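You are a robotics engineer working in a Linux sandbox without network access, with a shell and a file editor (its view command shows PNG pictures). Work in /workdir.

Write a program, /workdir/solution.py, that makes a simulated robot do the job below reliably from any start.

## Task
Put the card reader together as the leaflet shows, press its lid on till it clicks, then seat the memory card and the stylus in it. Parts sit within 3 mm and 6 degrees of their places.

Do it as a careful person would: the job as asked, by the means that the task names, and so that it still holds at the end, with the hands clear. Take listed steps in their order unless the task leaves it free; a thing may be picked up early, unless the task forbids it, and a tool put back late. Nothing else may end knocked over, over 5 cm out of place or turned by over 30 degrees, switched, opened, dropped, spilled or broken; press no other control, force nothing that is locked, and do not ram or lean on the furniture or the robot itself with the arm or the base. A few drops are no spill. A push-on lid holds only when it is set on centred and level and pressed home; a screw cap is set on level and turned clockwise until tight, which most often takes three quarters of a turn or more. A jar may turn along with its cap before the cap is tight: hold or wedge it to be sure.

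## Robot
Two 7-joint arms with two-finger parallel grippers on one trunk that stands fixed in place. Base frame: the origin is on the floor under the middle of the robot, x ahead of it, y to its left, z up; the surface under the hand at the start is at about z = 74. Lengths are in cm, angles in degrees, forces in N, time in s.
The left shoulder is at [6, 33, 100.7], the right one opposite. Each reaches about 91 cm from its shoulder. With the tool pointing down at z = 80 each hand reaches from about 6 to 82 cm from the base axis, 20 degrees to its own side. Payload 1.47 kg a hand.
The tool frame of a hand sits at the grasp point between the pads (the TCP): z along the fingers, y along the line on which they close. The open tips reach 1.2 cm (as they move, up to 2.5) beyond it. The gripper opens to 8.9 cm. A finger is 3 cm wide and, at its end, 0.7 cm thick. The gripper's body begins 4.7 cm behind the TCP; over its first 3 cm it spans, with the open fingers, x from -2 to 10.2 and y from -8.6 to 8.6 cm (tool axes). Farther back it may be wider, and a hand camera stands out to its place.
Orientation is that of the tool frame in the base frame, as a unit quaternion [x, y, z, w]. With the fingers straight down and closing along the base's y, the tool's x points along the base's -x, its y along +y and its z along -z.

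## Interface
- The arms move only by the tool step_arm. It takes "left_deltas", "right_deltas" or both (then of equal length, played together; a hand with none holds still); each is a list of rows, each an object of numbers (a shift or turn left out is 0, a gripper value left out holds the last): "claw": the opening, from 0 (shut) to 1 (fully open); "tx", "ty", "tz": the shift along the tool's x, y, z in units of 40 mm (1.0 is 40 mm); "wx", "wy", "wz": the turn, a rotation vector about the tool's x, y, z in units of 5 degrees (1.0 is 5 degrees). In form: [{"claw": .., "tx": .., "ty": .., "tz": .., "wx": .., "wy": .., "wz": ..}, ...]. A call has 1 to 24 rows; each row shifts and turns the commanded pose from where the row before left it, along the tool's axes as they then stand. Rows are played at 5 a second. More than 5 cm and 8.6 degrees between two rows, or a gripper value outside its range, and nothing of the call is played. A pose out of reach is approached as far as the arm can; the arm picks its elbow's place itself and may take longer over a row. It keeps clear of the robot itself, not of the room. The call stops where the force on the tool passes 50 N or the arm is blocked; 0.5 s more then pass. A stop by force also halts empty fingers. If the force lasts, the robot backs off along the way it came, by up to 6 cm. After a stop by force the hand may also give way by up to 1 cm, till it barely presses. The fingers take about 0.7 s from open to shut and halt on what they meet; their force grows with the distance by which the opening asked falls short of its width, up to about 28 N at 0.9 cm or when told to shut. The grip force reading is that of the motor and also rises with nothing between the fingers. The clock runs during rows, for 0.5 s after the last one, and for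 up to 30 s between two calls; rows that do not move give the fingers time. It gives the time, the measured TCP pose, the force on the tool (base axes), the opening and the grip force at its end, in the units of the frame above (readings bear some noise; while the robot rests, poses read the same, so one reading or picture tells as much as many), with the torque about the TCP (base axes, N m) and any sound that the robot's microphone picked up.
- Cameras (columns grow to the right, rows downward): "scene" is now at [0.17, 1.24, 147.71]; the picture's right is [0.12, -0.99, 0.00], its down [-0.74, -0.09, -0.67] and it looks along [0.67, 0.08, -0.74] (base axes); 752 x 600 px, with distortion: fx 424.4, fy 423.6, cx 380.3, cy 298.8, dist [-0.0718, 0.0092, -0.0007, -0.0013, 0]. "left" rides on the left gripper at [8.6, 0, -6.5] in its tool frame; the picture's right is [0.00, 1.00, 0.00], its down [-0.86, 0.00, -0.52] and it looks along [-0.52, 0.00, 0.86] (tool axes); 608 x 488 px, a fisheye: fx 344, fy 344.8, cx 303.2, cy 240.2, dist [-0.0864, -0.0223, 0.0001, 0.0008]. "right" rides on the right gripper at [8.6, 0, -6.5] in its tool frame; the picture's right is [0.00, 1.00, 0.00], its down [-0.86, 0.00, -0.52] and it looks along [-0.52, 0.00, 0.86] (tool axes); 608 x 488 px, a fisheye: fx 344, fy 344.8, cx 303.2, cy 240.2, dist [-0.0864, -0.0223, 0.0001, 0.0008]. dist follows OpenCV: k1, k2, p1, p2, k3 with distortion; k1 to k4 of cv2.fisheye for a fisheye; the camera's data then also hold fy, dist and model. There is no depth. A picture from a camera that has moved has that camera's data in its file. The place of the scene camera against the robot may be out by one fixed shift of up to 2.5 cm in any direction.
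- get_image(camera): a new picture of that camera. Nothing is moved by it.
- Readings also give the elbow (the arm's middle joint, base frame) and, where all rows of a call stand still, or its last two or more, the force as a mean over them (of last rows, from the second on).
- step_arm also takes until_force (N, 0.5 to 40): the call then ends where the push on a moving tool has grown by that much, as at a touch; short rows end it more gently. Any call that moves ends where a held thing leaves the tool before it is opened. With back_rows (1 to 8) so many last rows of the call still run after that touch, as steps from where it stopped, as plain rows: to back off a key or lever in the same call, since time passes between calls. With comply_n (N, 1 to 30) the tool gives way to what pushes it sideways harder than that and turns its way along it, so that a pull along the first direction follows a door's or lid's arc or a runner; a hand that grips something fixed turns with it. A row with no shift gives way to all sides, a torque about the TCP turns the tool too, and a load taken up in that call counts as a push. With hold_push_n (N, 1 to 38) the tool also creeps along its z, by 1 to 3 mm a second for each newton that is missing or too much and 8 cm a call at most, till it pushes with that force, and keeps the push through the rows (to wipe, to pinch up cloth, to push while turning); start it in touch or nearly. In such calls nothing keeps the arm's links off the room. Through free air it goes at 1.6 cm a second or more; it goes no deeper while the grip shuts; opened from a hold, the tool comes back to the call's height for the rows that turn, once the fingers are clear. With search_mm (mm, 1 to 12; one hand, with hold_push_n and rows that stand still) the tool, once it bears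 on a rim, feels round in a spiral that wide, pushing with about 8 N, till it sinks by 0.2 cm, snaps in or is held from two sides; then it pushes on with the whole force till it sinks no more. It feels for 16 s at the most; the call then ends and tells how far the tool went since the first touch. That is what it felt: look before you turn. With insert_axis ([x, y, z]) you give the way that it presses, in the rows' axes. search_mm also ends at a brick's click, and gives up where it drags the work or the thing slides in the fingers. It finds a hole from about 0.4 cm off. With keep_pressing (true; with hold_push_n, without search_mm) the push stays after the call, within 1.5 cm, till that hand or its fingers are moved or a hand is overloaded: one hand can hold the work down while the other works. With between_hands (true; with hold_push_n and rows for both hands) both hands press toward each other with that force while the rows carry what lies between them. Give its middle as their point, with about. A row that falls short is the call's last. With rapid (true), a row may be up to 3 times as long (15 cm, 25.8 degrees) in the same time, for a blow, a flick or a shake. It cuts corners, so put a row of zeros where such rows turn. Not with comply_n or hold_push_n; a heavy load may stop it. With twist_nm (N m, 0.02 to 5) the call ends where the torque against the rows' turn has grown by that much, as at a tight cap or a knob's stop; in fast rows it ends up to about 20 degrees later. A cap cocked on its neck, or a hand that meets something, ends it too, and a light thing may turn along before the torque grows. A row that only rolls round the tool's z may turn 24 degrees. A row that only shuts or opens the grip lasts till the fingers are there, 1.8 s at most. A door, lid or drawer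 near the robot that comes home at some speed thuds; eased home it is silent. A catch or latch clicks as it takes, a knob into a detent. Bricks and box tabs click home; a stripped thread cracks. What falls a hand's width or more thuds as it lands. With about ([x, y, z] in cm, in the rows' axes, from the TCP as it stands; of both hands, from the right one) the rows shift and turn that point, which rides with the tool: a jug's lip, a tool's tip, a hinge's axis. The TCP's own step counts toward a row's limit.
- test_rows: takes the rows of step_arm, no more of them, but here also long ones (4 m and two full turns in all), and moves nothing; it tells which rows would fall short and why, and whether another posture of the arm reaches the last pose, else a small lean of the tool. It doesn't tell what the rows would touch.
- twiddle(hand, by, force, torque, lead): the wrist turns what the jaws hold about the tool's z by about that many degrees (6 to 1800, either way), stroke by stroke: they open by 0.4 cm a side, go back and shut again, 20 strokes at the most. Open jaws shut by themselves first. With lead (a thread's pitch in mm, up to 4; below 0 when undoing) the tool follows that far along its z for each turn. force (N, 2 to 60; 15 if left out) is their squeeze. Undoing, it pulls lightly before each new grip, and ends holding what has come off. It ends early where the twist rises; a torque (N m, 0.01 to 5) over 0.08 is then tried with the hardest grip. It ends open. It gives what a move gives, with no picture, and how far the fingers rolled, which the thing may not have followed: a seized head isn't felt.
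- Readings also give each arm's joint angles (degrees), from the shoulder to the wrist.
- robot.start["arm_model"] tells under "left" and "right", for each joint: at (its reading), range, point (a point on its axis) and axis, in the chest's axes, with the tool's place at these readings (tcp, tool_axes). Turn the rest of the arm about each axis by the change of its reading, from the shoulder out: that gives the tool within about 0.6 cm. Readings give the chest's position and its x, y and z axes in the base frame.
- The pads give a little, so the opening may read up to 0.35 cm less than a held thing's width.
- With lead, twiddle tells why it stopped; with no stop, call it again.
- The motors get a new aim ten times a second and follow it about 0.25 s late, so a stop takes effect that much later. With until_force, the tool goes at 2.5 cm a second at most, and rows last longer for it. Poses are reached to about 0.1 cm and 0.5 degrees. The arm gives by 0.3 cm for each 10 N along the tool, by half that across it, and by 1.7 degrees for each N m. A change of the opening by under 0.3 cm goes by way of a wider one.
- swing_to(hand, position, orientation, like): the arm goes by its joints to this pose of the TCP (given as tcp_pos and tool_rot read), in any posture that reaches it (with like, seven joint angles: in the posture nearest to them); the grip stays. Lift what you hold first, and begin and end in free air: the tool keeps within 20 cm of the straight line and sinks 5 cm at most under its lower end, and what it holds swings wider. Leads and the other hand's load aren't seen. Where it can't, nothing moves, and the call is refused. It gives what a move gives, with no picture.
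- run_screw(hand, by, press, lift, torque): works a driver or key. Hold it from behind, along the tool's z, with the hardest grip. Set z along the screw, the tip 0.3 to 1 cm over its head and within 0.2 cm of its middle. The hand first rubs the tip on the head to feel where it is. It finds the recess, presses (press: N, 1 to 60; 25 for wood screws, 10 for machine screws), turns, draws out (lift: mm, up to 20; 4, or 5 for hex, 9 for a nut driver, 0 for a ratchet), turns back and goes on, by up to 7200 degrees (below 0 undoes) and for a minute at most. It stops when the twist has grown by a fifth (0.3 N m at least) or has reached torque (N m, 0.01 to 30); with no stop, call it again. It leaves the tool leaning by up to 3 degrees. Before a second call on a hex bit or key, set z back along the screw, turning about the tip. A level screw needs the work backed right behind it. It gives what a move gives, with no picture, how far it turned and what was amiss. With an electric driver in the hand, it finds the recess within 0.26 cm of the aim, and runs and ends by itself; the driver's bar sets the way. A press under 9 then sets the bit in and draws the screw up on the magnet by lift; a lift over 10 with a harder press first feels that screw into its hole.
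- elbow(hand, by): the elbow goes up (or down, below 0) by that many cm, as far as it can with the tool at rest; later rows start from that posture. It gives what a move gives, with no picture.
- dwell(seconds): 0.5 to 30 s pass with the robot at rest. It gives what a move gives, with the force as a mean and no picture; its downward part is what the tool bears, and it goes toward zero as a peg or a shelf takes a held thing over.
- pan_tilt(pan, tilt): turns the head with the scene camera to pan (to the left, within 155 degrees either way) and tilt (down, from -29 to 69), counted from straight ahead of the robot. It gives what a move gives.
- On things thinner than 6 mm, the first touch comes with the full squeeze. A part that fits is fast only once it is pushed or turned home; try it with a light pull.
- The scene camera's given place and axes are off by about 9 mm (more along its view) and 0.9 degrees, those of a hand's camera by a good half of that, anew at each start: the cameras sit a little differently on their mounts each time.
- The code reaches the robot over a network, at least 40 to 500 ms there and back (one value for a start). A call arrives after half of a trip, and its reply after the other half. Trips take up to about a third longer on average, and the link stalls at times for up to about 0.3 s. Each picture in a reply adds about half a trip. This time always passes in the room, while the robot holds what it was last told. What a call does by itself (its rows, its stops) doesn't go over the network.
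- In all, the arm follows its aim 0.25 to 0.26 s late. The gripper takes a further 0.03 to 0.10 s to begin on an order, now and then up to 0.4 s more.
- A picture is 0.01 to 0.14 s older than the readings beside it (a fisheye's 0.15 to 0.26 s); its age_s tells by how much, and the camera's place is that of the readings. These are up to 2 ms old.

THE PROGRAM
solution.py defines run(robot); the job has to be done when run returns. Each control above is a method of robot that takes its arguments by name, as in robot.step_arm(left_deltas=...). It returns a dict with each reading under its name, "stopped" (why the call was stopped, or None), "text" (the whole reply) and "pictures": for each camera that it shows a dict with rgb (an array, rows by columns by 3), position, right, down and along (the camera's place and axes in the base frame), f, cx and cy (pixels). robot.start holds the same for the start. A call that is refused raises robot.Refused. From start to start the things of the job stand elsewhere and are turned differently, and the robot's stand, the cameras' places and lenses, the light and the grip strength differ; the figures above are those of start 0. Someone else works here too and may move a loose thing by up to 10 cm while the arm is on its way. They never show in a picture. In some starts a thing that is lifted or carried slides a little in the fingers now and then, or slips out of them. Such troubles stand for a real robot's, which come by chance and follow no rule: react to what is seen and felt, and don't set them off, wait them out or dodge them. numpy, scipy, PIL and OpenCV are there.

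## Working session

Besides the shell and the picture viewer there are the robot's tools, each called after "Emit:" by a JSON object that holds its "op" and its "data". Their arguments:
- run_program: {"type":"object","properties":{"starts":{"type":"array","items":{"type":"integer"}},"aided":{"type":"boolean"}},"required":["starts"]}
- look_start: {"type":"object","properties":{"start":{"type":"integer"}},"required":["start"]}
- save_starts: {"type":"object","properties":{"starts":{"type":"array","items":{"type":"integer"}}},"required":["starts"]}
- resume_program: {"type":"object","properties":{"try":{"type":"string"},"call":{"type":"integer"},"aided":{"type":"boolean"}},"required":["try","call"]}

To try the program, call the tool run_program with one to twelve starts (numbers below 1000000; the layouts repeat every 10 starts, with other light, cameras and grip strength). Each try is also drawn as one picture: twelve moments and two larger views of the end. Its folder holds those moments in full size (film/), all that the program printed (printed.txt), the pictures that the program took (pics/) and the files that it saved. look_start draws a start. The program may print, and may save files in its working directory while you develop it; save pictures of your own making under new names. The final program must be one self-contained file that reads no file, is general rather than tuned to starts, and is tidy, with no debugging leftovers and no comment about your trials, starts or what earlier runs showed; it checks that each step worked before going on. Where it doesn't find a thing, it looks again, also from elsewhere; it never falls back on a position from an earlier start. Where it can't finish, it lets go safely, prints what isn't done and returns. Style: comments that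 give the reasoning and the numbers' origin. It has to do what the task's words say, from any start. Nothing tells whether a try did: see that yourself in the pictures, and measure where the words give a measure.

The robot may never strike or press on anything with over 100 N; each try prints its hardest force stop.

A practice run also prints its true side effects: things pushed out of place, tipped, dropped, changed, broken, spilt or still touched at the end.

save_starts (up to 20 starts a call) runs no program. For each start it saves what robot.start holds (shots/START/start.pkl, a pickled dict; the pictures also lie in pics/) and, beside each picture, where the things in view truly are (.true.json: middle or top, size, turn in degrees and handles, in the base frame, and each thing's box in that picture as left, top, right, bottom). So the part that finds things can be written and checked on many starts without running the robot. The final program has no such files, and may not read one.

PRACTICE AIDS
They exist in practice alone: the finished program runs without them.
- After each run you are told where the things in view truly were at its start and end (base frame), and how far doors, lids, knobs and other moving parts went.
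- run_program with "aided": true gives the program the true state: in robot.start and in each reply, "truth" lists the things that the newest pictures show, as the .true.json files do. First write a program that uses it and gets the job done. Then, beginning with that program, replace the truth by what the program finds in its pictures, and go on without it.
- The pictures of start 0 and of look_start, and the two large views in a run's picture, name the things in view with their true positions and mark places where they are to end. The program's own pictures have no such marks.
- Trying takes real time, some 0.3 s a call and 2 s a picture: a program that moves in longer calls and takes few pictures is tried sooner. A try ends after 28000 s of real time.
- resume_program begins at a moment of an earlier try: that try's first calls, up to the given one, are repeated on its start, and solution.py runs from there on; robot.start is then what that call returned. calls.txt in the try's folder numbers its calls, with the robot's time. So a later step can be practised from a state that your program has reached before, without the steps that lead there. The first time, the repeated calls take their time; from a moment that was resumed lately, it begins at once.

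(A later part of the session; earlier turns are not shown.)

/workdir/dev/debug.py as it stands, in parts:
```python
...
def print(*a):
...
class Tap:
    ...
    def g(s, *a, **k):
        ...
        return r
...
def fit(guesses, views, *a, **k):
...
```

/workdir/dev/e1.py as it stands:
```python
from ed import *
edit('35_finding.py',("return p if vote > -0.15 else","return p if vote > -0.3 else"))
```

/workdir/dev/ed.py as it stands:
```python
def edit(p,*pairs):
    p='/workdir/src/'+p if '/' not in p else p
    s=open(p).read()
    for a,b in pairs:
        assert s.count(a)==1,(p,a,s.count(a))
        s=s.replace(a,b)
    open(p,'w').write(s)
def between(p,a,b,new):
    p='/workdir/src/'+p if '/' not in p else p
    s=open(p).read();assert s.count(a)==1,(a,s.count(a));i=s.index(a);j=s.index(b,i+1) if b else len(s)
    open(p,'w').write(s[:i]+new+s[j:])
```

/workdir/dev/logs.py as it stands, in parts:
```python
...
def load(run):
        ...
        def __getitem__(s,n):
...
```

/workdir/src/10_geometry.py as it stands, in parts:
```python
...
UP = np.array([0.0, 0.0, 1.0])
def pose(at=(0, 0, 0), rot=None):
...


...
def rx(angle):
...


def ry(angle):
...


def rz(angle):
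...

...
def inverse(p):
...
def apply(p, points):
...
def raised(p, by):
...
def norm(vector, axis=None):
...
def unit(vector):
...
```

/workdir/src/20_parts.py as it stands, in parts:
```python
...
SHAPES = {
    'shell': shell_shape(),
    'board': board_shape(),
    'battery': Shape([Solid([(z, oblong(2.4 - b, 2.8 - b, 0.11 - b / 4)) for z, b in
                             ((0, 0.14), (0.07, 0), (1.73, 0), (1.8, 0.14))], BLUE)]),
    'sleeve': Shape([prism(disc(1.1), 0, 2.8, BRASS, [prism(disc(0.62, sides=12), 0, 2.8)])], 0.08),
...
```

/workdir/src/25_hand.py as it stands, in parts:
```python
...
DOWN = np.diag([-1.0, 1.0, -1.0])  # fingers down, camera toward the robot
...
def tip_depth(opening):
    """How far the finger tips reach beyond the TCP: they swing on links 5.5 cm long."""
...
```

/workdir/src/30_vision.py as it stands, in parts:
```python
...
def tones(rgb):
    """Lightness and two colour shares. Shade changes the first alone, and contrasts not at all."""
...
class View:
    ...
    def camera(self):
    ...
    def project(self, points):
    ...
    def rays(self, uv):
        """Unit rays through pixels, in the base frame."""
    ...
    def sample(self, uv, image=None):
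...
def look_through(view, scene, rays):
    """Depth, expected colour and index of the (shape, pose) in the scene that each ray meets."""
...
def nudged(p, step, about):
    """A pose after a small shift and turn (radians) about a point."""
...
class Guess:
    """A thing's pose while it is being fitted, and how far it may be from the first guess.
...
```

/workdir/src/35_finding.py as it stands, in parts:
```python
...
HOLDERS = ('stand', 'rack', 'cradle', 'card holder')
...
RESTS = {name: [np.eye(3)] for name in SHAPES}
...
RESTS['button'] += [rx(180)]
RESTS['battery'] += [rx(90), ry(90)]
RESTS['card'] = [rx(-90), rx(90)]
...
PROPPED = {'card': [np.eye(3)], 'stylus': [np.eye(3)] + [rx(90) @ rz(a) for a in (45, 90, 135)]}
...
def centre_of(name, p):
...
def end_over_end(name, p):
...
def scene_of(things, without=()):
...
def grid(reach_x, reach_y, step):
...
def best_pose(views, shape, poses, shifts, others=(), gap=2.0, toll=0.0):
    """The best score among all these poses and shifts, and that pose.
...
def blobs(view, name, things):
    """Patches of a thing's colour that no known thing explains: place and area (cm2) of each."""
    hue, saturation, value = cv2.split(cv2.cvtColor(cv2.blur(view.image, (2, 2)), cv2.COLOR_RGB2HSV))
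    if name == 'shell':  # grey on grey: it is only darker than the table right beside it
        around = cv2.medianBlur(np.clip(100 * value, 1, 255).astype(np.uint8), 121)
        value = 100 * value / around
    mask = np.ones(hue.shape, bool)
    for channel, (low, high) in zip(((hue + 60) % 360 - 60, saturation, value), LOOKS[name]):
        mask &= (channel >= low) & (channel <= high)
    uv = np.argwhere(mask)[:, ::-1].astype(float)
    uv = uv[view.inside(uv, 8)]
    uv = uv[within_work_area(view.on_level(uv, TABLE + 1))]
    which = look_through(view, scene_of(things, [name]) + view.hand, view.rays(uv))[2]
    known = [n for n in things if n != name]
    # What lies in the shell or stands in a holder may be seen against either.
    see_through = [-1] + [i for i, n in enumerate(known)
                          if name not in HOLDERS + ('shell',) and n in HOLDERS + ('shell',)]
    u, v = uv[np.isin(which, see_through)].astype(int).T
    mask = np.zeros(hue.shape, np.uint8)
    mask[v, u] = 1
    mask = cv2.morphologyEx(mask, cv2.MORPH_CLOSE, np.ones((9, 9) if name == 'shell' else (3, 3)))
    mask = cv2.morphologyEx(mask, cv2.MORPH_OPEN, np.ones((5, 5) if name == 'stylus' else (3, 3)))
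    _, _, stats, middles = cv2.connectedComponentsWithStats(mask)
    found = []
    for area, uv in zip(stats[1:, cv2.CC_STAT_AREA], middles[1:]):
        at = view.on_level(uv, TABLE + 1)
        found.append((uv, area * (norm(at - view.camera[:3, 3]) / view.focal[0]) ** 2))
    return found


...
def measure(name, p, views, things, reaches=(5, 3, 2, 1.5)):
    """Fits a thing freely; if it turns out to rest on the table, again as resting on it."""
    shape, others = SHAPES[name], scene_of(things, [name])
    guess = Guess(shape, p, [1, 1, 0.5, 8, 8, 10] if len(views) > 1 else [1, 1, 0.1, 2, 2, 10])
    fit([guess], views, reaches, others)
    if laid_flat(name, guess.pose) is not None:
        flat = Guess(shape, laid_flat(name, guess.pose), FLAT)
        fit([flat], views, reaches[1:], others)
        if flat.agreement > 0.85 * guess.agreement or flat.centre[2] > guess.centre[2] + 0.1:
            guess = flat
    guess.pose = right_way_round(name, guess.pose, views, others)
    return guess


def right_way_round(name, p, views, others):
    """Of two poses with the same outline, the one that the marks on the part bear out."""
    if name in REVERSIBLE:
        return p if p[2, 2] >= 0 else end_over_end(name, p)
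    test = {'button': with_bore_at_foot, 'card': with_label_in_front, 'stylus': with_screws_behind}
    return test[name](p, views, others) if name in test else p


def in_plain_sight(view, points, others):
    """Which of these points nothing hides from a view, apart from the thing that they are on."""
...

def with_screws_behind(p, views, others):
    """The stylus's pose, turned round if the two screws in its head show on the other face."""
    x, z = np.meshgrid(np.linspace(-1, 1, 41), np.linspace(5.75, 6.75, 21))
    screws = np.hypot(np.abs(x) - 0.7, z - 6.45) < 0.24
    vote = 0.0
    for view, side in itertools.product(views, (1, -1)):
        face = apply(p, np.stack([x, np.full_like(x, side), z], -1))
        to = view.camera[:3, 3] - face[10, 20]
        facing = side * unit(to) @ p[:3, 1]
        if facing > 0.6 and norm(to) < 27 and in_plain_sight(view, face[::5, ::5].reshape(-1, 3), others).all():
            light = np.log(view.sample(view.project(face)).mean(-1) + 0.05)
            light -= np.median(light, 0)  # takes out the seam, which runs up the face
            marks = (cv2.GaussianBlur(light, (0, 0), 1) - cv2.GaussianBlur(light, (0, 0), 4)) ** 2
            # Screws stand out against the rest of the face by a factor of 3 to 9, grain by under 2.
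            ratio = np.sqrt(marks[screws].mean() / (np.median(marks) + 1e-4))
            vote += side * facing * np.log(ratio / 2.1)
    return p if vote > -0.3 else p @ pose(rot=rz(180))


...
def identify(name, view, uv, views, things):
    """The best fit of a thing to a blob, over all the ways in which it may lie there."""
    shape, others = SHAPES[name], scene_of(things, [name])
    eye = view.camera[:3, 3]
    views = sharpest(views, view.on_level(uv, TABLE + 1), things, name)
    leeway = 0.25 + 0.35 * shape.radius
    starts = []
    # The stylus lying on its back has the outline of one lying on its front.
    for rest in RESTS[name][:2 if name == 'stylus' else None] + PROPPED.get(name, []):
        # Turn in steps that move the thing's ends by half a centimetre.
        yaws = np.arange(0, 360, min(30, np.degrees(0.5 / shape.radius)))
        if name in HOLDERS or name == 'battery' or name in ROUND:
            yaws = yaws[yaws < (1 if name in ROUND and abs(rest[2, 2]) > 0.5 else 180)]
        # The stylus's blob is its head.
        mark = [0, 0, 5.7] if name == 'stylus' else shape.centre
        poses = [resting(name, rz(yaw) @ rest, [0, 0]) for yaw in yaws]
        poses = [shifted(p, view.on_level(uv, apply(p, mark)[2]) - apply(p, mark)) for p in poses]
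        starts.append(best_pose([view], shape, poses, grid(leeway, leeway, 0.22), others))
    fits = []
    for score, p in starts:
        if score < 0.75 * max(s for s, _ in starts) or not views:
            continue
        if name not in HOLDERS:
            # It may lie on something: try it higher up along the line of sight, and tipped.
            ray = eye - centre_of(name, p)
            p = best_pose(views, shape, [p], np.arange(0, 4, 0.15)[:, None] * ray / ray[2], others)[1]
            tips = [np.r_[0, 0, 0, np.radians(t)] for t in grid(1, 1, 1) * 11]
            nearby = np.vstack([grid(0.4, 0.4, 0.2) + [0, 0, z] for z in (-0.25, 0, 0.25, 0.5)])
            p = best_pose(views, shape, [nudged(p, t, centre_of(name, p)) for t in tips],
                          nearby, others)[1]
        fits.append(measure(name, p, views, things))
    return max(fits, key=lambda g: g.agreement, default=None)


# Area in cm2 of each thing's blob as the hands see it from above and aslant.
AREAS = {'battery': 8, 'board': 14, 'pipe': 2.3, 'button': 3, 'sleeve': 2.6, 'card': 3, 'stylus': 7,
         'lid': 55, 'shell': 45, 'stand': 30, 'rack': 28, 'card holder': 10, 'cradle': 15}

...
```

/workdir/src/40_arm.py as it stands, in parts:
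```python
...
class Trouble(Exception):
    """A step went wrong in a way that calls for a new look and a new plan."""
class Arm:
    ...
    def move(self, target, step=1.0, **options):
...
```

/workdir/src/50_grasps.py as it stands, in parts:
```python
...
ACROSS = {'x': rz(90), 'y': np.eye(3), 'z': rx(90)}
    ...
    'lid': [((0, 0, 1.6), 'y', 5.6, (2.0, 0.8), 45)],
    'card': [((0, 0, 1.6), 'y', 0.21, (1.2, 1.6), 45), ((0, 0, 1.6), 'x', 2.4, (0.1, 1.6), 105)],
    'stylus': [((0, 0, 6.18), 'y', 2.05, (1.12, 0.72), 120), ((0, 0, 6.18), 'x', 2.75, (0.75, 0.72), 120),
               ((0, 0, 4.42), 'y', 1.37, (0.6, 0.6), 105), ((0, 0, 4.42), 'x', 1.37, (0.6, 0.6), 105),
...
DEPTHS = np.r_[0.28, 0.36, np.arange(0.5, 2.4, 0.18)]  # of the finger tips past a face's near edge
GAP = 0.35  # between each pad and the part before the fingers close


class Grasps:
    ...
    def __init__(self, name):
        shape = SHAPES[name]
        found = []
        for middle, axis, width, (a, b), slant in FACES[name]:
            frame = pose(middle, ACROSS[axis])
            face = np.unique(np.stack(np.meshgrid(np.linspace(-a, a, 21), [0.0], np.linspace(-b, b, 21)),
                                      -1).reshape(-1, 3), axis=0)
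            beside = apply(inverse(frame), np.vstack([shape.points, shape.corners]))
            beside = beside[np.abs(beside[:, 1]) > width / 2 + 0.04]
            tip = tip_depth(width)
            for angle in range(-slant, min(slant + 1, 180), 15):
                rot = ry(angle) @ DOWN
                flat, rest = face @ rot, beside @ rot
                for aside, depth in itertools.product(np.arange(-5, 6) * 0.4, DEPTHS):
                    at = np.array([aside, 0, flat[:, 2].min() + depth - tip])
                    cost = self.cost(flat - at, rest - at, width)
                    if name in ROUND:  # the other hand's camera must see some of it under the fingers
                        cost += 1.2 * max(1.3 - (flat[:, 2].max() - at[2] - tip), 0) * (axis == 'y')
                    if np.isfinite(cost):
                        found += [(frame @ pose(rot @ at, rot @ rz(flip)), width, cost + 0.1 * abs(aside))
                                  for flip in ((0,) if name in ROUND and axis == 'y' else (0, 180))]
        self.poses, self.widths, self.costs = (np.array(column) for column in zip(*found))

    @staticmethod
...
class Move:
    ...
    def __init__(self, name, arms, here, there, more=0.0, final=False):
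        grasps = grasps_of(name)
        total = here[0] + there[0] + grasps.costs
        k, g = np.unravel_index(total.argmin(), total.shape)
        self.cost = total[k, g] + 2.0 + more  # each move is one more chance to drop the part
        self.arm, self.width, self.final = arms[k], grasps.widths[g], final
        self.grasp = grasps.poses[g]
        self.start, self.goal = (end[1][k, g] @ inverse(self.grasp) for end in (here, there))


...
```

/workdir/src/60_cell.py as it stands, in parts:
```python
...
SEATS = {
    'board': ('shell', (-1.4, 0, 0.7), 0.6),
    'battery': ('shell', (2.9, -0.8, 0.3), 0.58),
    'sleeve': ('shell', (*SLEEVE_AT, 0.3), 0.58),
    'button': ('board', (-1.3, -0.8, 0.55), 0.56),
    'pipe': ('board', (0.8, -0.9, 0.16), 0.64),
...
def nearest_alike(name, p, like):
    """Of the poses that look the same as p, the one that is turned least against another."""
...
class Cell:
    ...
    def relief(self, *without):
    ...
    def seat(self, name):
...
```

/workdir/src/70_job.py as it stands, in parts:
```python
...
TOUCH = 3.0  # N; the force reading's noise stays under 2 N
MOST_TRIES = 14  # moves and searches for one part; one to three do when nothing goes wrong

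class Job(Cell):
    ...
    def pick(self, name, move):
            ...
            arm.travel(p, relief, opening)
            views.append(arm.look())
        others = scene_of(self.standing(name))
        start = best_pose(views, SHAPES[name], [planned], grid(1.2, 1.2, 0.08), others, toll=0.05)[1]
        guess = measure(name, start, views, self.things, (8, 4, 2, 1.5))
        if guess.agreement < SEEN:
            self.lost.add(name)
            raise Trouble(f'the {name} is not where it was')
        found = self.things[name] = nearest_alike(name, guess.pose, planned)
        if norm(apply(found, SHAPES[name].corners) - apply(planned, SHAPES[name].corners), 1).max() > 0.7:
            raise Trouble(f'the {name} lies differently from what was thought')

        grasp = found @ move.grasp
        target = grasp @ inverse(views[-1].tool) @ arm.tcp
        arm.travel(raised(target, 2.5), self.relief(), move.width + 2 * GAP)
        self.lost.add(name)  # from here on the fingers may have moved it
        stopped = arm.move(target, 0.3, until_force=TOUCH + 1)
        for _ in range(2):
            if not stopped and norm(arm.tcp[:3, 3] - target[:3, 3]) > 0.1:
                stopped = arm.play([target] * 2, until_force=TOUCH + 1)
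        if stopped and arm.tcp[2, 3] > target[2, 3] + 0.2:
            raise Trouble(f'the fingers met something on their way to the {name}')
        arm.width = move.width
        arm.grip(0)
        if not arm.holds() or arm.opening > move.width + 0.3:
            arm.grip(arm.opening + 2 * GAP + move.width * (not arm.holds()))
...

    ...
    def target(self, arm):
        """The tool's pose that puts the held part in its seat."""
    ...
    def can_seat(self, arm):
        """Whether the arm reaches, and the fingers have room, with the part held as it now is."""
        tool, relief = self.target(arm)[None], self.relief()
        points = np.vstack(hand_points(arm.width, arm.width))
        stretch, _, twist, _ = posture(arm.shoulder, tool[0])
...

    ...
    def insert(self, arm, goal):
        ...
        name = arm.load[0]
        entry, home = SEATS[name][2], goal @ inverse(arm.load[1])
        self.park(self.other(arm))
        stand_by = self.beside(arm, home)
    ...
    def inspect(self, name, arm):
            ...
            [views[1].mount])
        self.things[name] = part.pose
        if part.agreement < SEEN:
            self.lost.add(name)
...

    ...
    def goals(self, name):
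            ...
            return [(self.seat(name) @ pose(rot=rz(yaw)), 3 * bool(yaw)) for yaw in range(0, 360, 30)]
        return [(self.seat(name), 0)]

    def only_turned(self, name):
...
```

```bash
cd /workdir/dev; python - <<'E'
from ed import *
# --- card pinch
edit('50_grasps.py',
("""    'card': [((0, 0, 1.6), 'y', 0.21, (1.2, 1.6), 45), ((0, 0, 1.6), 'x', 2.4, (0.1, 1.6), 105)],
""","""    'card': [((0, 0, 1.6), 'y', 0.21, (1.2, 1.6), 60), ((0, 0, 1.6), 'x', 2.4, (0.1, 1.6), 105)],
"""),
("""        self.poses, self.widths, self.costs = (np.array(column) for column in zip(*found))
""","""        if name == 'card':
            found += [(tool, 2.4, PINCH) for tool in self.pinches()]
        self.poses, self.widths, self.costs = (np.array(column) for column in zip(*found))

    @staticmethod
    def pinches():
        \"\"\"Ways to take a card that lies flat: by its edges, with a corner of each finger tip.\"\"\"
        for side, flip, (angle, at) in itertools.product(
                (1, -1), (0, 180), ((90, 1.6), (70, 1.6), (110, 1.6), (45, 2.8), (35, 2.8), (25, 2.8))):
            rot = ACROSS['x'] @ ry(side * angle) @ DOWN @ rz(flip)
            corner = [-1.52 * np.sign(np.round(side * rot[1, 0], 3)), 0, tip_depth(2.4)]
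            # Planned 1.3 mm over what the card lies on; the rest of the way is felt.
            yield pose([0, 0.025 * side, at] - rot @ corner, rot)
"""),
("""GAP = 0.35  # between each pad and the part before the fingers close
""","""GAP = 0.35  # between each pad and the part before the fingers close
PINCH = 6.0  # the cost of a pinch, which is for when no other grasp will do
"""),
("""        self.grasp = grasps.poses[g]
""","""        self.grasp, self.pinch = grasps.poses[g], grasps.costs[g] == PINCH
"""))
edit('70_job.py',
("""            raise Trouble(f'the fingers met something on their way to the {name}')
""","""            raise Trouble(f'the fingers met something on their way to the {name}')
        if move.pinch and not stopped:
            arm.move(raised(target, -0.4), 0.05, until_force=TOUCH)
"""),
("""        return [(self.seat(name), 0)]
""","""        return [(self.seat(name), 0), (raised(self.seat(name), SLIDES_HOME.get(name, 0)), 2)]
"""),
("""        tool, relief = self.target(arm)[None], self.relief()
""","""        tool, relief = raised(self.target(arm), SLIDES_HOME.get(arm.load[0], 0))[None], self.relief()
"""),
("""MOST_TRIES =""","""SLIDES_HOME = {'card': 1.3}  # let go this far above its seat, it is guided the rest of the way
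MOST_TRIES ="""),
("""        entry, home = SEATS[name][2], goal @ inverse(arm.load[1])
""","""        entry, home = SEATS[name][2], raised(goal, self.seat(name)[2, 3] - goal[2, 3]) @ inverse(arm.load[1])
"""),
("""        found = self.things[name] = nearest_alike(name, guess.pose, planned)
""","""        found = nearest_alike(name, right_way_round(name, guess.pose, views, others), planned)
        self.things[name] = found
"""),
("""        self.things[name] = part.pose
""","""        self.things[name] = right_way_round(name, part.pose, views, others)
"""))
# --- which way round
edit('35_finding.py',
("""            guess = flat
    guess.pose = right_way_round(name, guess.pose, views, others)
""","""            guess = flat
"""),
("""    test = {'button': with_bore_at_foot, 'card': with_label_in_front, 'stylus': with_screws_behind}
""","""    test = {'battery': with_print_on_top, 'button': with_bore_at_foot, 'card': with_label_in_front,
            'stylus': with_screws_behind}
"""),
("""def with_screws_behind(""","""def with_print_on_top(p, views, others):
    \"\"\"The battery's pose, turned over unless the pictures bear out its white print on top.\"\"\"
    vote, other = 0.0, end_over_end('battery', p)
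    for view, (q, sign) in itertools.product(views, ((p, 1), (other, -1))):
        face = apply(q, grid(0.6, 0.9, 0.06) + 1.8 * UP)
        facing = unit(view.camera[:3, 3] - face.mean(0)) @ q[:3, 2]
        if facing > 0.35 and in_plain_sight(view, face[::26], others).all():
            yellow = view.sample(view.project(face)[None], view.tones)[..., 2]
            vote += sign * facing * (np.percentile(yellow, 95) - np.median(yellow) - 0.1)
    return p if vote >= 0 else other


def with_screws_behind("""),
("RESTS['battery'] += [rx(90), ry(90)]","RESTS['battery'] += [rx(90), ry(90), rx(180)]"))
between('35_finding.py',"    which = look_through(view, scene_of(things, [name]) + view.hand, view.rays(uv))[2]","    mask = np.zeros(hue.shape, np.uint8)","""    known = [n for n in things if n != name]
    _, expected, which = look_through(view, scene_of(things, [name]) + view.hand, view.rays(uv))
    fresh = which < 0
    if name not in HOLDERS + ('shell',):
        # A part may lie in front of a known thing, where the colour is more like the part's.
        seen = view.tones[uv[:, 1].astype(int), uv[:, 0].astype(int)]
        own = tones(0.8 * np.array(SHAPES[name].solids[-(name == 'stylus')].colour))
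        odd = [norm((seen - tone) * [0.5, 1, 1], 1) for tone in (own, np.nan_to_num(tones(expected)))]
        fresh |= (odd[0] < odd[1]) & np.isin(which, [i for i, n in enumerate(known) if n != 'leaflet'])
    u, v = uv[fresh].astype(int).T
""")
between('35_finding.py',"    # The stylus lying on its back has","        # Turn in steps","""    # Of two rests with the same outline, one will do: the marks tell them apart afterwards.
    for rest in RESTS[name][:{'stylus': 2, 'battery': 3, 'button': 2, 'card': 1}.get(name)] + PROPPED.get(name, []):
""")
between('35_finding.py',"            tips = [np.r_[0, 0, 0","\n\n# Area in cm2","""            p = climb(name, p, views, others)
        fits.append(measure(name, p, views, things))
    best = max(fits, key=lambda g: g.agreement, default=None)
    if best:
        best.pose = right_way_round(name, best.pose, views, others)
    return best


def climb(name, p, views, others):
    \"\"\"Tips and shifts a pose step by step, for as long as the pictures bear it out better.\"\"\"
    turns = np.radians(np.vstack([grid(11, 11, 11), 11 * UP, -11 * UP]))
    nearby = np.vstack([grid(0.4, 0.4, 0.2) + [0, 0, z] for z in (-0.25, 0, 0.25, 0.5)])
    best = -np.inf
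    for _ in range(5):
        score, q = best_pose(views, SHAPES[name], [nudged(p, np.r_[0, 0, 0, turn], centre_of(name, p))
                                                   for turn in turns], nearby, others)
        if score < best + 0.01:
            break
        best, p = score, q
    return p
""")
E
cd /workdir; cat > dev/t23.py <<'E'
from logs import *
for run in ('011_start7','011_start0','011_start3','009_start6'):
    V,C=load(run);top=[];side=[]
    for n in sorted(V):
        e=dict.__getitem__(V,n)
        if isinstance(e,View) or e[3] or 'battery' not in e[2] or n>170: continue
        p=e[2]['battery'];d=norm(e[1]['given'][:3,3]-p[:3,3])
        if d>30 or len(e)>5 and 'battery' in e[5]: continue
        v=V[n];oth=scene_of(v.things,['battery']);g=Guess(SHAPES['battery'],p,[.3,.3,.1,2,2,10]);fit([g],[v],(5,3,2),oth)
        if g.agreement<.5: continue
        def stat(face,nrm,L):
            f=unit(v.camera[:3,3]-face.mean(0))@nrm
            if f>.35 and in_plain_sight(v,face[::26],oth).all():
                y=v.sample(v.project(face)[None],v.tones)[...,2];L.append('%.2f(%.0f,%.1f)'%(np.percentile(y,95)-np.median(y),d,f))
        stat(apply(g.pose,grid(.6,.9,.06)+1.8*UP),UP,top)
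        for s in(1,-1): stat(apply(g.pose,grid(.5,.9,.06)@ry(90).T+[1.2*s,0,1.1]),s*g.pose[:3,0],side)
    print(run,'top',*top);print('  side',*side)
E
OMP_NUM_THREADS=1 python dev/t23.py; cat dev/t5.py; cat dev/t8.py
```

```text
011_start7 top 0.55(28,0.6) 0.52(17,0.7) 0.61(23,0.8) 0.24(26,0.7) 0.49(24,0.6) 0.53(24,0.6) 0.45(21,0.7) 0.30(17,0.8) 0.34(21,0.7) 0.22(17,0.8) 0.48(17,0.9) 0.53(18,0.8)
  side 0.05(17,0.5) 0.03(26,0.5) 0.02(24,0.8) 0.02(24,0.8) 0.02(21,0.7) 0.02(17,0.5) 0.02(21,0.7) 0.01(17,0.5) 0.10(17,0.4) 0.18(18,0.6) 0.08(18,0.5)
011_start0 top 0.45(24,0.5) 0.46(23,0.7) 0.40(23,0.7) 0.22(18,0.8) 0.29(17,0.8) 0.42(17,0.8) 0.44(18,0.8) 0.51(25,0.5) 0.60(19,0.8)
  side 0.01(24,0.7) 0.04(18,0.5) 0.02(17,0.5) 0.20(17,0.5) 0.32(26,0.5) 0.12(18,0.5)
011_start3 top 0.49(16,0.9) 0.55(18,0.8) 0.37(15,1.0) 0.55(17,0.8) 0.56(17,0.8) 0.34(27,0.5) 0.39(27,0.5) 0.58(21,0.6) 0.55(24,0.6) 0.33(29,0.4) 0.62(18,0.8) 0.31(29,0.4) 0.56(15,1.0) 0.36(29,0.4) 0.51(19,0.8) 0.34(29,0.4)
  side 0.03(17,0.5) 0.13(17,0.5) 0.13(21,0.6) 0.21(24,0.5) 0.07(19,0.6)
009_start6 top 0.49(22,0.6) 0.42(26,0.5) 0.56(22,0.5) 0.64(20,0.7) 0.53(18,0.8) 0.52(17,0.8) 0.32(17,0.8) 0.51(25,0.4) 0.34(29,0.5) 0.55(23,0.9) 0.01(26,0.4) 0.52(19,0.8) 0.44(25,0.5) 0.58(26,0.8) 0.58(21,0.7) 0.56(20,0.8)
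  side 0.03(22,0.6) 0.02(26,0.5) 0.03(22,0.8) 0.03(18,0.4) 0.04(17,0.4) 0.33(21,0.5) 0.27(20,0.5)
from tools import *
for s in map(int,sys.argv[1].split(',')):
    V,S,T=survey_views(s);t0=time.time()
    for k in (0,4): 
        V[k].mount.error=np.eye(4);calibrate(V[k:k+4])
    things={'leaflet':refine_leaflet(find_leaflet(S),V)};G={};tm={}
    t=T['leaflet'];print('==',s,'leaflet',(things['leaflet']@[0,9.55,0,1])[:2]-t['centre'][:2],round(heading(things['leaflet'][:3,0])-t['yaw'],1),round(time.time()-t0,1))
    for n in SEARCH_ORDER:
        t0=time.time();g=find(n,V,things);tm[n]=time.time()-t0
        if g is None: print(n,'NONE',round(time.time()-t0,1));continue
        things[n]=g.pose;G[n]=g
    t0=time.time();m0=[merr(V[k].mount) for k in (0,4)];recalibrate(V,things);print('recal %.1fs'%(time.time()-t0),*[np.round(merr(V[k].mount)-m,2) for k,m in zip((0,4),m0)])
    for n,g in G.items():
        if n in T:
            p=things[n];t=T[n];print('%-8s'%n,np.round(g.centre-t['centre'],2),np.round(centre_of(n,p)-t['centre'],2),'yaw %.0f/%.0f tilt %.0f/%.0f'%(heading(p[:3,0]),t['yaw'],angle_between(p[:3,2],UP),t['tilt']),'agr %.2f'%g.agreement,'%.1fs'%tm[n],'' if laid_flat(n,p) is not None else 'free')
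    pickle.dump(things,open(f'dev/things{s}.pkl','wb'))
from tools import *
class A:
    def __init__(s,side): s.side=side;s.sign=1 if side=='left' else -1;s.shoulder=np.array([6,33*s.sign,100.7]);s.load=None
def fake(things,seated=()):
    j=Job.__new__(Job);j.arms=[A('left'),A('right')];j.things=dict(things);j.lost=set();j.seated=list(seated);return j
def show(n,r): print('  ',n, None if r is None else (r.arm.side, 'w%.2f' % r.width, 'cost %.1f' % r.cost, 'final' * r.final, 'tilt %.0f->%.0f' % (angle_between((r.start@r.grasp)[:3, 2], -UP), angle_between((r.goal @ r.grasp)[:3, 2], -UP)), 'grasp',r.grasp[:3,3].round(2),'tool x,y at goal',(r.goal@r.grasp)[:2,0].round(1),(r.goal@r.grasp)[:2,1].round(1)))
if __name__=='__main__':
  for s in map(int,sys.argv[1].split(',')):
    j=fake(pickle.load(open(f'dev/things{s}.pkl','rb')));print('==',s)
    for n in STEPS:
        for k in range(5):
            t0=time.time()
            d,near=(j.neighbours(n)+[(np.inf,None)])[0]
            m=None if n=='shell' and d<.1 else j.plan(n);w=n
            if m is None and d<6: w=near;m=j.plan(near,False)
            show(n+('' if w==n else ' aside '+w),m)
            if m is None: break
            j.things[w]=m.goal
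            if w==n and m.final: break
        if n!='shell': j.things[n]=j.seat(n)
        j.seated.append(n)
```

```bash
cd /workdir; wc -l src/*.py dev/debug.py; cat dev/build.sh; cat src/10_geometry.py src/20_parts.py
```

```text
   201 src/10_geometry.py
    90 src/20_parts.py
    66 src/25_hand.py
   248 src/30_vision.py
   359 src/35_finding.py
   283 src/40_arm.py
   175 src/50_grasps.py
   197 src/60_cell.py
   469 src/70_job.py
    84 dev/debug.py
  2172 total
#!/bin/bash
cd /workdir; cat src/*.py "$@" > solution.py; python -c "import solution" && rm -rf __pycache__
import contextlib
import copy
import functools
import itertools

import cv2
import numpy as np
from scipy.spatial import KDTree
from scipy.spatial.transform import Rotation

# ---------------------------------------------------------------------------
# Geometry. Lengths are in cm, angles in degrees, poses are 4 x 4 matrices.
# ---------------------------------------------------------------------------
TABLE = 74.0  # height of the work surface, from the robot's description
UP = np.array([0.0, 0.0, 1.0])


def pose(at=(0, 0, 0), rot=None):
    out = np.eye(4)
    out[:3, 3] = at
    if rot is not None:
        out[:3, :3] = rot
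    return out


def spin(vector):
    """Rotation matrix of a rotation vector given in degrees."""
    return cv2.Rodrigues(np.radians(np.asarray(vector, float)))[0]


def rx(angle):
    return spin([angle, 0, 0])


def ry(angle):
    return spin([0, angle, 0])


def rz(angle):
    return spin([0, 0, angle])


def turn_vector(rot):
    return np.degrees(Rotation.from_matrix(rot).as_rotvec())


def inverse(p):
    return pose(-p[:3, :3].T @ p[:3, 3], p[:3, :3].T)


def apply(p, points):
    return np.asarray(points, float) @ p[:3, :3].T + p[:3, 3]


def shifted(p, by):
    return pose(p[:3, 3] + by, p[:3, :3])


def raised(p, by):
    return shifted(p, by * UP)


def norm(vector, axis=None):
    return np.linalg.norm(vector, axis=axis)


def unit(vector):
    vector = np.asarray(vector, float)
    return vector / (np.linalg.norm(vector, axis=-1, keepdims=True) + 1e-12)


def angle_between(a, b):
    return np.degrees(np.arccos(np.clip(unit(a) @ unit(b), -1, 1)))


def wrap(angle):
    return (angle + 180) % 360 - 180


def heading(vector):
    return np.degrees(np.arctan2(vector[1], vector[0]))


def least_turn(a, b):
    """The smallest rotation that takes direction a to direction b."""
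    axis = np.cross(a, b)
    if norm(axis) < 1e-9:
        axis = np.cross(a, [0.6, 0.48, 0.64])
    return spin(unit(axis) * angle_between(a, b))


# ---------------------------------------------------------------------------
# Shapes: convex solids with convex cuts, good for ray casting and for edges.
# ---------------------------------------------------------------------------
def rect(x0, x1, y0, y1, corner=0.0):
    if not corner:
        return np.array([[x0, y0], [x1, y0], [x1, y1], [x0, y1]], float)
    c = corner
    return np.array([[x0 + c, y0], [x1 - c, y0], [x1, y0 + c], [x1, y1 - c],
                     [x1 - c, y1], [x0 + c, y1], [x0, y1 - c], [x0, y0 + c]], float)


def oblong(length, width, corner=0.0, x=0.0, y=0.0):
    return rect(x - length / 2, x + length / 2, y - width / 2, y + width / 2, corner)


def disc(diameter, x=0.0, y=0.0, sides=20):
    a = np.arange(sides) * 2 * np.pi / sides
    # The corners stand out a little, so that the polygon has the circle's mean radius.
    radius = diameter / 2 * (1 + (np.pi / sides) ** 2 / 3)
    return np.stack([x + radius * np.cos(a), y + radius * np.sin(a)], 1)


class Solid:
    """A convex body through a stack of (height, outline) rings."""

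    def __init__(self, rings, colour=None, cuts=(), place=None):
        self.colour, self.cuts = colour, list(cuts)
        v = np.array([np.c_[outline, np.full(len(outline), z)] for z, outline in rings])
        ahead = np.roll(v, -1, 1)
        side = unit(np.cross(ahead[:-1] - v[:-1] + ahead[1:] - v[1:], v[1:] - v[:-1]))
        cap = np.tile(UP, (1, v.shape[1], 1))
        faces = np.concatenate([-cap, side, cap])
        # An edge is its two ends and the normals of the faces that meet there.
        around = np.stack([v, ahead, faces[:-1], faces[1:]], 2).reshape(-1, 4, 3)
        upright = np.stack([v[:-1], v[1:], side, np.roll(side, 1, 1)], 2).reshape(-1, 4, 3)
        self.edges = np.concatenate([around, upright])
        self.normals = np.vstack([side.reshape(-1, 3), -UP, UP])
        on_face = np.vstack([v[:-1].reshape(-1, 3), v[0, 0], v[-1, 0]])
        self.corners = v.reshape(-1, 3)
        if place is not None:
            self.edges = self.edges @ place[:3, :3].T
            self.edges[:, :2] += place[:3, 3]
            self.normals = self.normals @ place[:3, :3].T
            on_face, self.corners = apply(place, on_face), apply(place, self.corners)
        self.offsets = (self.normals * on_face).sum(1)
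        self.centre = self.corners.mean(0)
        self.radius = norm(self.corners - self.centre, 1).max()

    def span(self, origin, rays):
        """Where each ray enters and leaves, and through which faces."""
        slope = rays @ self.normals.T
        slope[np.abs(slope) < 1e-9] = 1e-9
        t = (self.offsets - self.normals @ origin) / slope
        enter, leave = np.where(slope < 0, t, -np.inf), np.where(slope > 0, t, np.inf)
        first, last = enter.argmax(1), leave.argmin(1)
        rows = np.arange(len(rays))
        return enter[rows, first], leave[rows, last], first, last

    def outside(self, points):
        """About how far points lie outside the body, cuts left aside (inside: below 0)."""
        return (points @ self.normals.T - self.offsets).max(-1)


def prism(outline, z0, z1, colour=None, cuts=(), place=None):
    return Solid([(z0, outline), (z1, outline)], colour, cuts, place)


def turned(profile, colour=None, x=0.0, y=0.0, cuts=(), place=None, sides=20):
    """A round body from (height, diameter) pairs."""
    return Solid([(z, disc(d, x, y, sides)) for z, d in profile], colour, cuts, place)


class Shape:
    """Solids in a thing's own frame, with points along their edges to look for."""

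    def __init__(self, solids, spacing=0.15):
        self.solids = solids
        edges = np.concatenate([part.edges for s in solids for part in [s] + s.cuts])
        hollow = np.concatenate([np.full(len(part.edges), part is not s)
                                 for s in solids for part in [s] + s.cuts])
        count = np.maximum(1, np.round(norm(edges[:, 1] - edges[:, 0], 1) / spacing)).astype(int)
        self.edge = np.repeat(np.arange(len(edges)), count)
        self.share = np.concatenate([(np.arange(n) + 0.5) / n for n in count])
        e = edges[self.edge]
        self.points = e[:, 0] + self.share[:, None] * (e[:, 1] - e[:, 0])
        self.tangents, self.faces = unit(e[:, 1] - e[:, 0]), e[:, 2:]
        # Faces that meet at under 25 degrees are facets of a round surface.
        self.crease = (e[:, 2] * e[:, 3]).sum(1) < np.cos(np.radians(25))
        self.hollow = hollow[self.edge]
        self.corners = np.vstack([s.corners for s in solids])
        self.centre = (self.corners.min(0) + self.corners.max(0)) / 2
        self.radius = norm(self.corners - self.centre, 1).max()

    def cast(self, origin, rays):
        """Distance, surface normal and colour of what each ray meets first."""
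        depth = np.full(len(rays), np.inf)
        normal, colour = np.zeros((len(rays), 3)), np.zeros((len(rays), 3))
        for s in self.solids:
            to = s.centre - origin
            near = np.flatnonzero(to @ to - (rays @ to) ** 2 < s.radius ** 2)
            t, end, face, _ = s.span(origin, rays[near])
            met = (t < end) & (t > 0) & (t < depth[near])
            near, t, end, n = near[met], t[met], end[met], s.normals[face[met]]
            spans = [(cut, cut.span(origin, rays[near])) for cut in s.cuts]
            for cut, (t0, t1, _, last) in spans + spans[::-1]:
                through = (t0 < t + 1e-4) & (t < t1)
                t[through], n[through] = t1[through], -cut.normals[last[through]]
            met = (t < end - 1e-4) & (t < depth[near])
            depth[near[met]], normal[near[met]], colour[near[met]] = t[met], n[met], s.colour
        return depth, normal, colour


# ---------------------------------------------------------------------------
# The parts, measured in close-up pictures. Each has its origin in the middle of
# its foot; x runs along the reader toward the battery, y away from the buttons.
# Colours are those of a top face, as shares of the table's red, green and blue.
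# ---------------------------------------------------------------------------
GREY, BLACK, WHITE = (0.66, 0.66, 0.66), (0.27, 0.27, 0.27), (1.45, 1.42, 1.4)
GREEN, BLUE, RED, MINT = (0.42, 0.78, 0.48), (0.43, 0.7, 1.2), (1.35, 0.4, 0.38), (0.58, 1.25, 0.85)
BRASS, YELLOW, ORANGE = (1.15, 0.96, 0.52), (1.45, 1.2, 0.4), (1.05, 0.58, 0.38)
METAL = (np.nan,) * 3

BUTTON_AT, PIPE_AT, SLEEVE_AT, CARD_AT = (-2.7, -0.8), (-0.6, -0.9), (2.9, 1.5), (-1.6, 1.2)


def shell_shape():
    inner = oblong(8.58, 4.58)
    solids = [prism(oblong(9.6, 5.6, 0.1), 0, 0.3, GREY),
              prism(oblong(9.0, 5.0, 0.08), 0.3, 1.2, GREY, [prism(inner, 0.3, 1.2)]),
              prism(rect(1.5, 4.29, -2.29, 2.29), 0.3, 0.88, GREY,
                    [prism(oblong(2.48, 2.87, 0, 2.9, -0.8), 0.3, 0.88),
                     prism(disc(1.18, *SLEEVE_AT), 0.3, 0.88)])]
    solids += [prism(disc(0.7, x, y, 16), 0.3, 0.7, GREY) for x in (-3.7, 0.9) for y in (-1.7, 1.7)]
    solids += [turned([(0.7, 0.34), (1.22, 0.34), (1.3, 0.2)], GREY, x, y, sides=12)
               for x, y in ((-3.7, -1.7), (0.9, 1.7))]
    return Shape(solids)


def board_shape():
    holes = [prism(disc(0.42, 2.3 * s, 1.7 * s, 12), 0, 0.16) for s in (-1, 1)]
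    chips = [(2.17, 0.05, 0.7, 0.9), (-2.28, 0.45, 0.5, 0.5), (-0.8, 0.3, 0.8, 0.4)]
    return Shape([prism(oblong(5.5, 4.3, 0.08), 0, 0.16, GREEN, holes),
                  prism(oblong(3.0, 0.78, 0, -0.2, 1.2), 0.16, 1.58, METAL),
                  prism(oblong(2.48, 0.27, 0, -0.2, 1.2), 1.58, 1.585, BLACK),
                  prism(disc(1.4, 0.8, -0.9), 0.16, 0.8, BLACK,
                        [prism(disc(1.06, 0.8, -0.9), 0.16, 0.8)]),
                  prism(oblong(1.0, 1.0, 0, -1.3, -0.8), 0.16, 0.55, BLACK),
                  prism(disc(0.38, -1.3, -0.8, 12), 0.55, 1.11, (1.2, 1.2, 1.15))]
                 + [prism(oblong(a, b, 0, x, y), 0.16, 0.2, BLACK) for x, y, a, b in chips])


def lid_shape():
    # The holes are drawn as dark plugs under their bevels, which is how they look.
    holes = ((1.4, BUTTON_AT), (1.1, PIPE_AT), (1.2, SLEEVE_AT))
    bevels = [turned([(2.31, d), (2.4, d + 0.18)], None, *at) for d, at in holes]
    return Shape([prism(oblong(9.6, 5.6, 0.12), 0, 2.4, WHITE, bevels),
                  prism(oblong(2.6, 0.35, 0, *CARD_AT), 2.4, 2.405, BLACK)]
                 + [prism(disc(d, *at), 2.31, 2.315, BLACK) for d, at in holes])


def stylus_shape():
    cones = [turned([(1.37, 0.7), (1.96, 0.05)], BLACK, place=pose([0, 0, 5.79], ry(a)), sides=12)
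             for a in (90, -90)]
    return Shape([prism(disc(0.46, sides=16), 0, 3.82, METAL),
                  prism(oblong(1.37, 1.37, 0.08), 3.82, 5.01, BLACK),
                  prism(oblong(1.75, 1.94, 0.18), 5.01, 5.46, BLACK),
                  prism(oblong(2.75, 2.01, 0.25), 5.46, 6.9, BLACK)] + cones)


def leaflet_shape():
    # A sheet that leans back by 30 degrees; its origin is the middle of its lower edge.
    lean = pose([0, 0, 0.3], rx(-30))
    return Shape([prism(rect(-21, 21, 0, 0.3), 0, 30.2, (1.75, 1.68, 1.56), place=lean)], 0.5)


def holder_shape(plate, blocks):
    """An orange holder: a plate screwed to the table, with (length, x, height) blocks on it."""
    length, width = plate
    return Shape([prism(oblong(length, width), 0, 0.2, ORANGE)]
                 + [prism(oblong(a, width, 0, x), 0.2, z, ORANGE) for a, x, z in blocks], 0.25)


SHAPES = {
    'shell': shell_shape(),
    'board': board_shape(),
    'battery': Shape([Solid([(z, oblong(2.4 - b, 2.8 - b, 0.11 - b / 4)) for z, b in
                             ((0, 0.14), (0.07, 0), (1.73, 0), (1.8, 0.14))], BLUE)]),
    'sleeve': Shape([prism(disc(1.1), 0, 2.8, BRASS, [prism(disc(0.62, sides=12), 0, 2.8)])], 0.08),
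    'button': Shape([turned([(0, 1.28), (2.05, 1.28), (2.2, 1.0)], RED)], 0.08),
    'pipe': Shape([turned([(0, 0.8), (0.1, 0.98), (2.3, 0.98), (2.4, 0.8)], MINT)], 0.08),
    'lid': lid_shape(),
    'card': Shape([prism(oblong(2.4, 0.21), 0, 3.2, YELLOW),
                   prism(rect(-1.02, 1.02, -0.11, -0.1), 1.95, 3.05, WHITE)], 0.1),  # its label
    'stylus': stylus_shape(),
    'leaflet': leaflet_shape(),
    'rack': holder_shape((13.3, 2.55), [(10.9, 0, 0.95)]),
    'card holder': holder_shape((6.35, 1.95), [(3.55, 0, 1.23)]),
    'stand': holder_shape((8.3, 2.8), [(5.5, 0, 5.0)]),
    'cradle': holder_shape((6.2, 3.0), [(0.5, -1.35, 1.3), (0.5, 1.35, 1.3)]),
}
```

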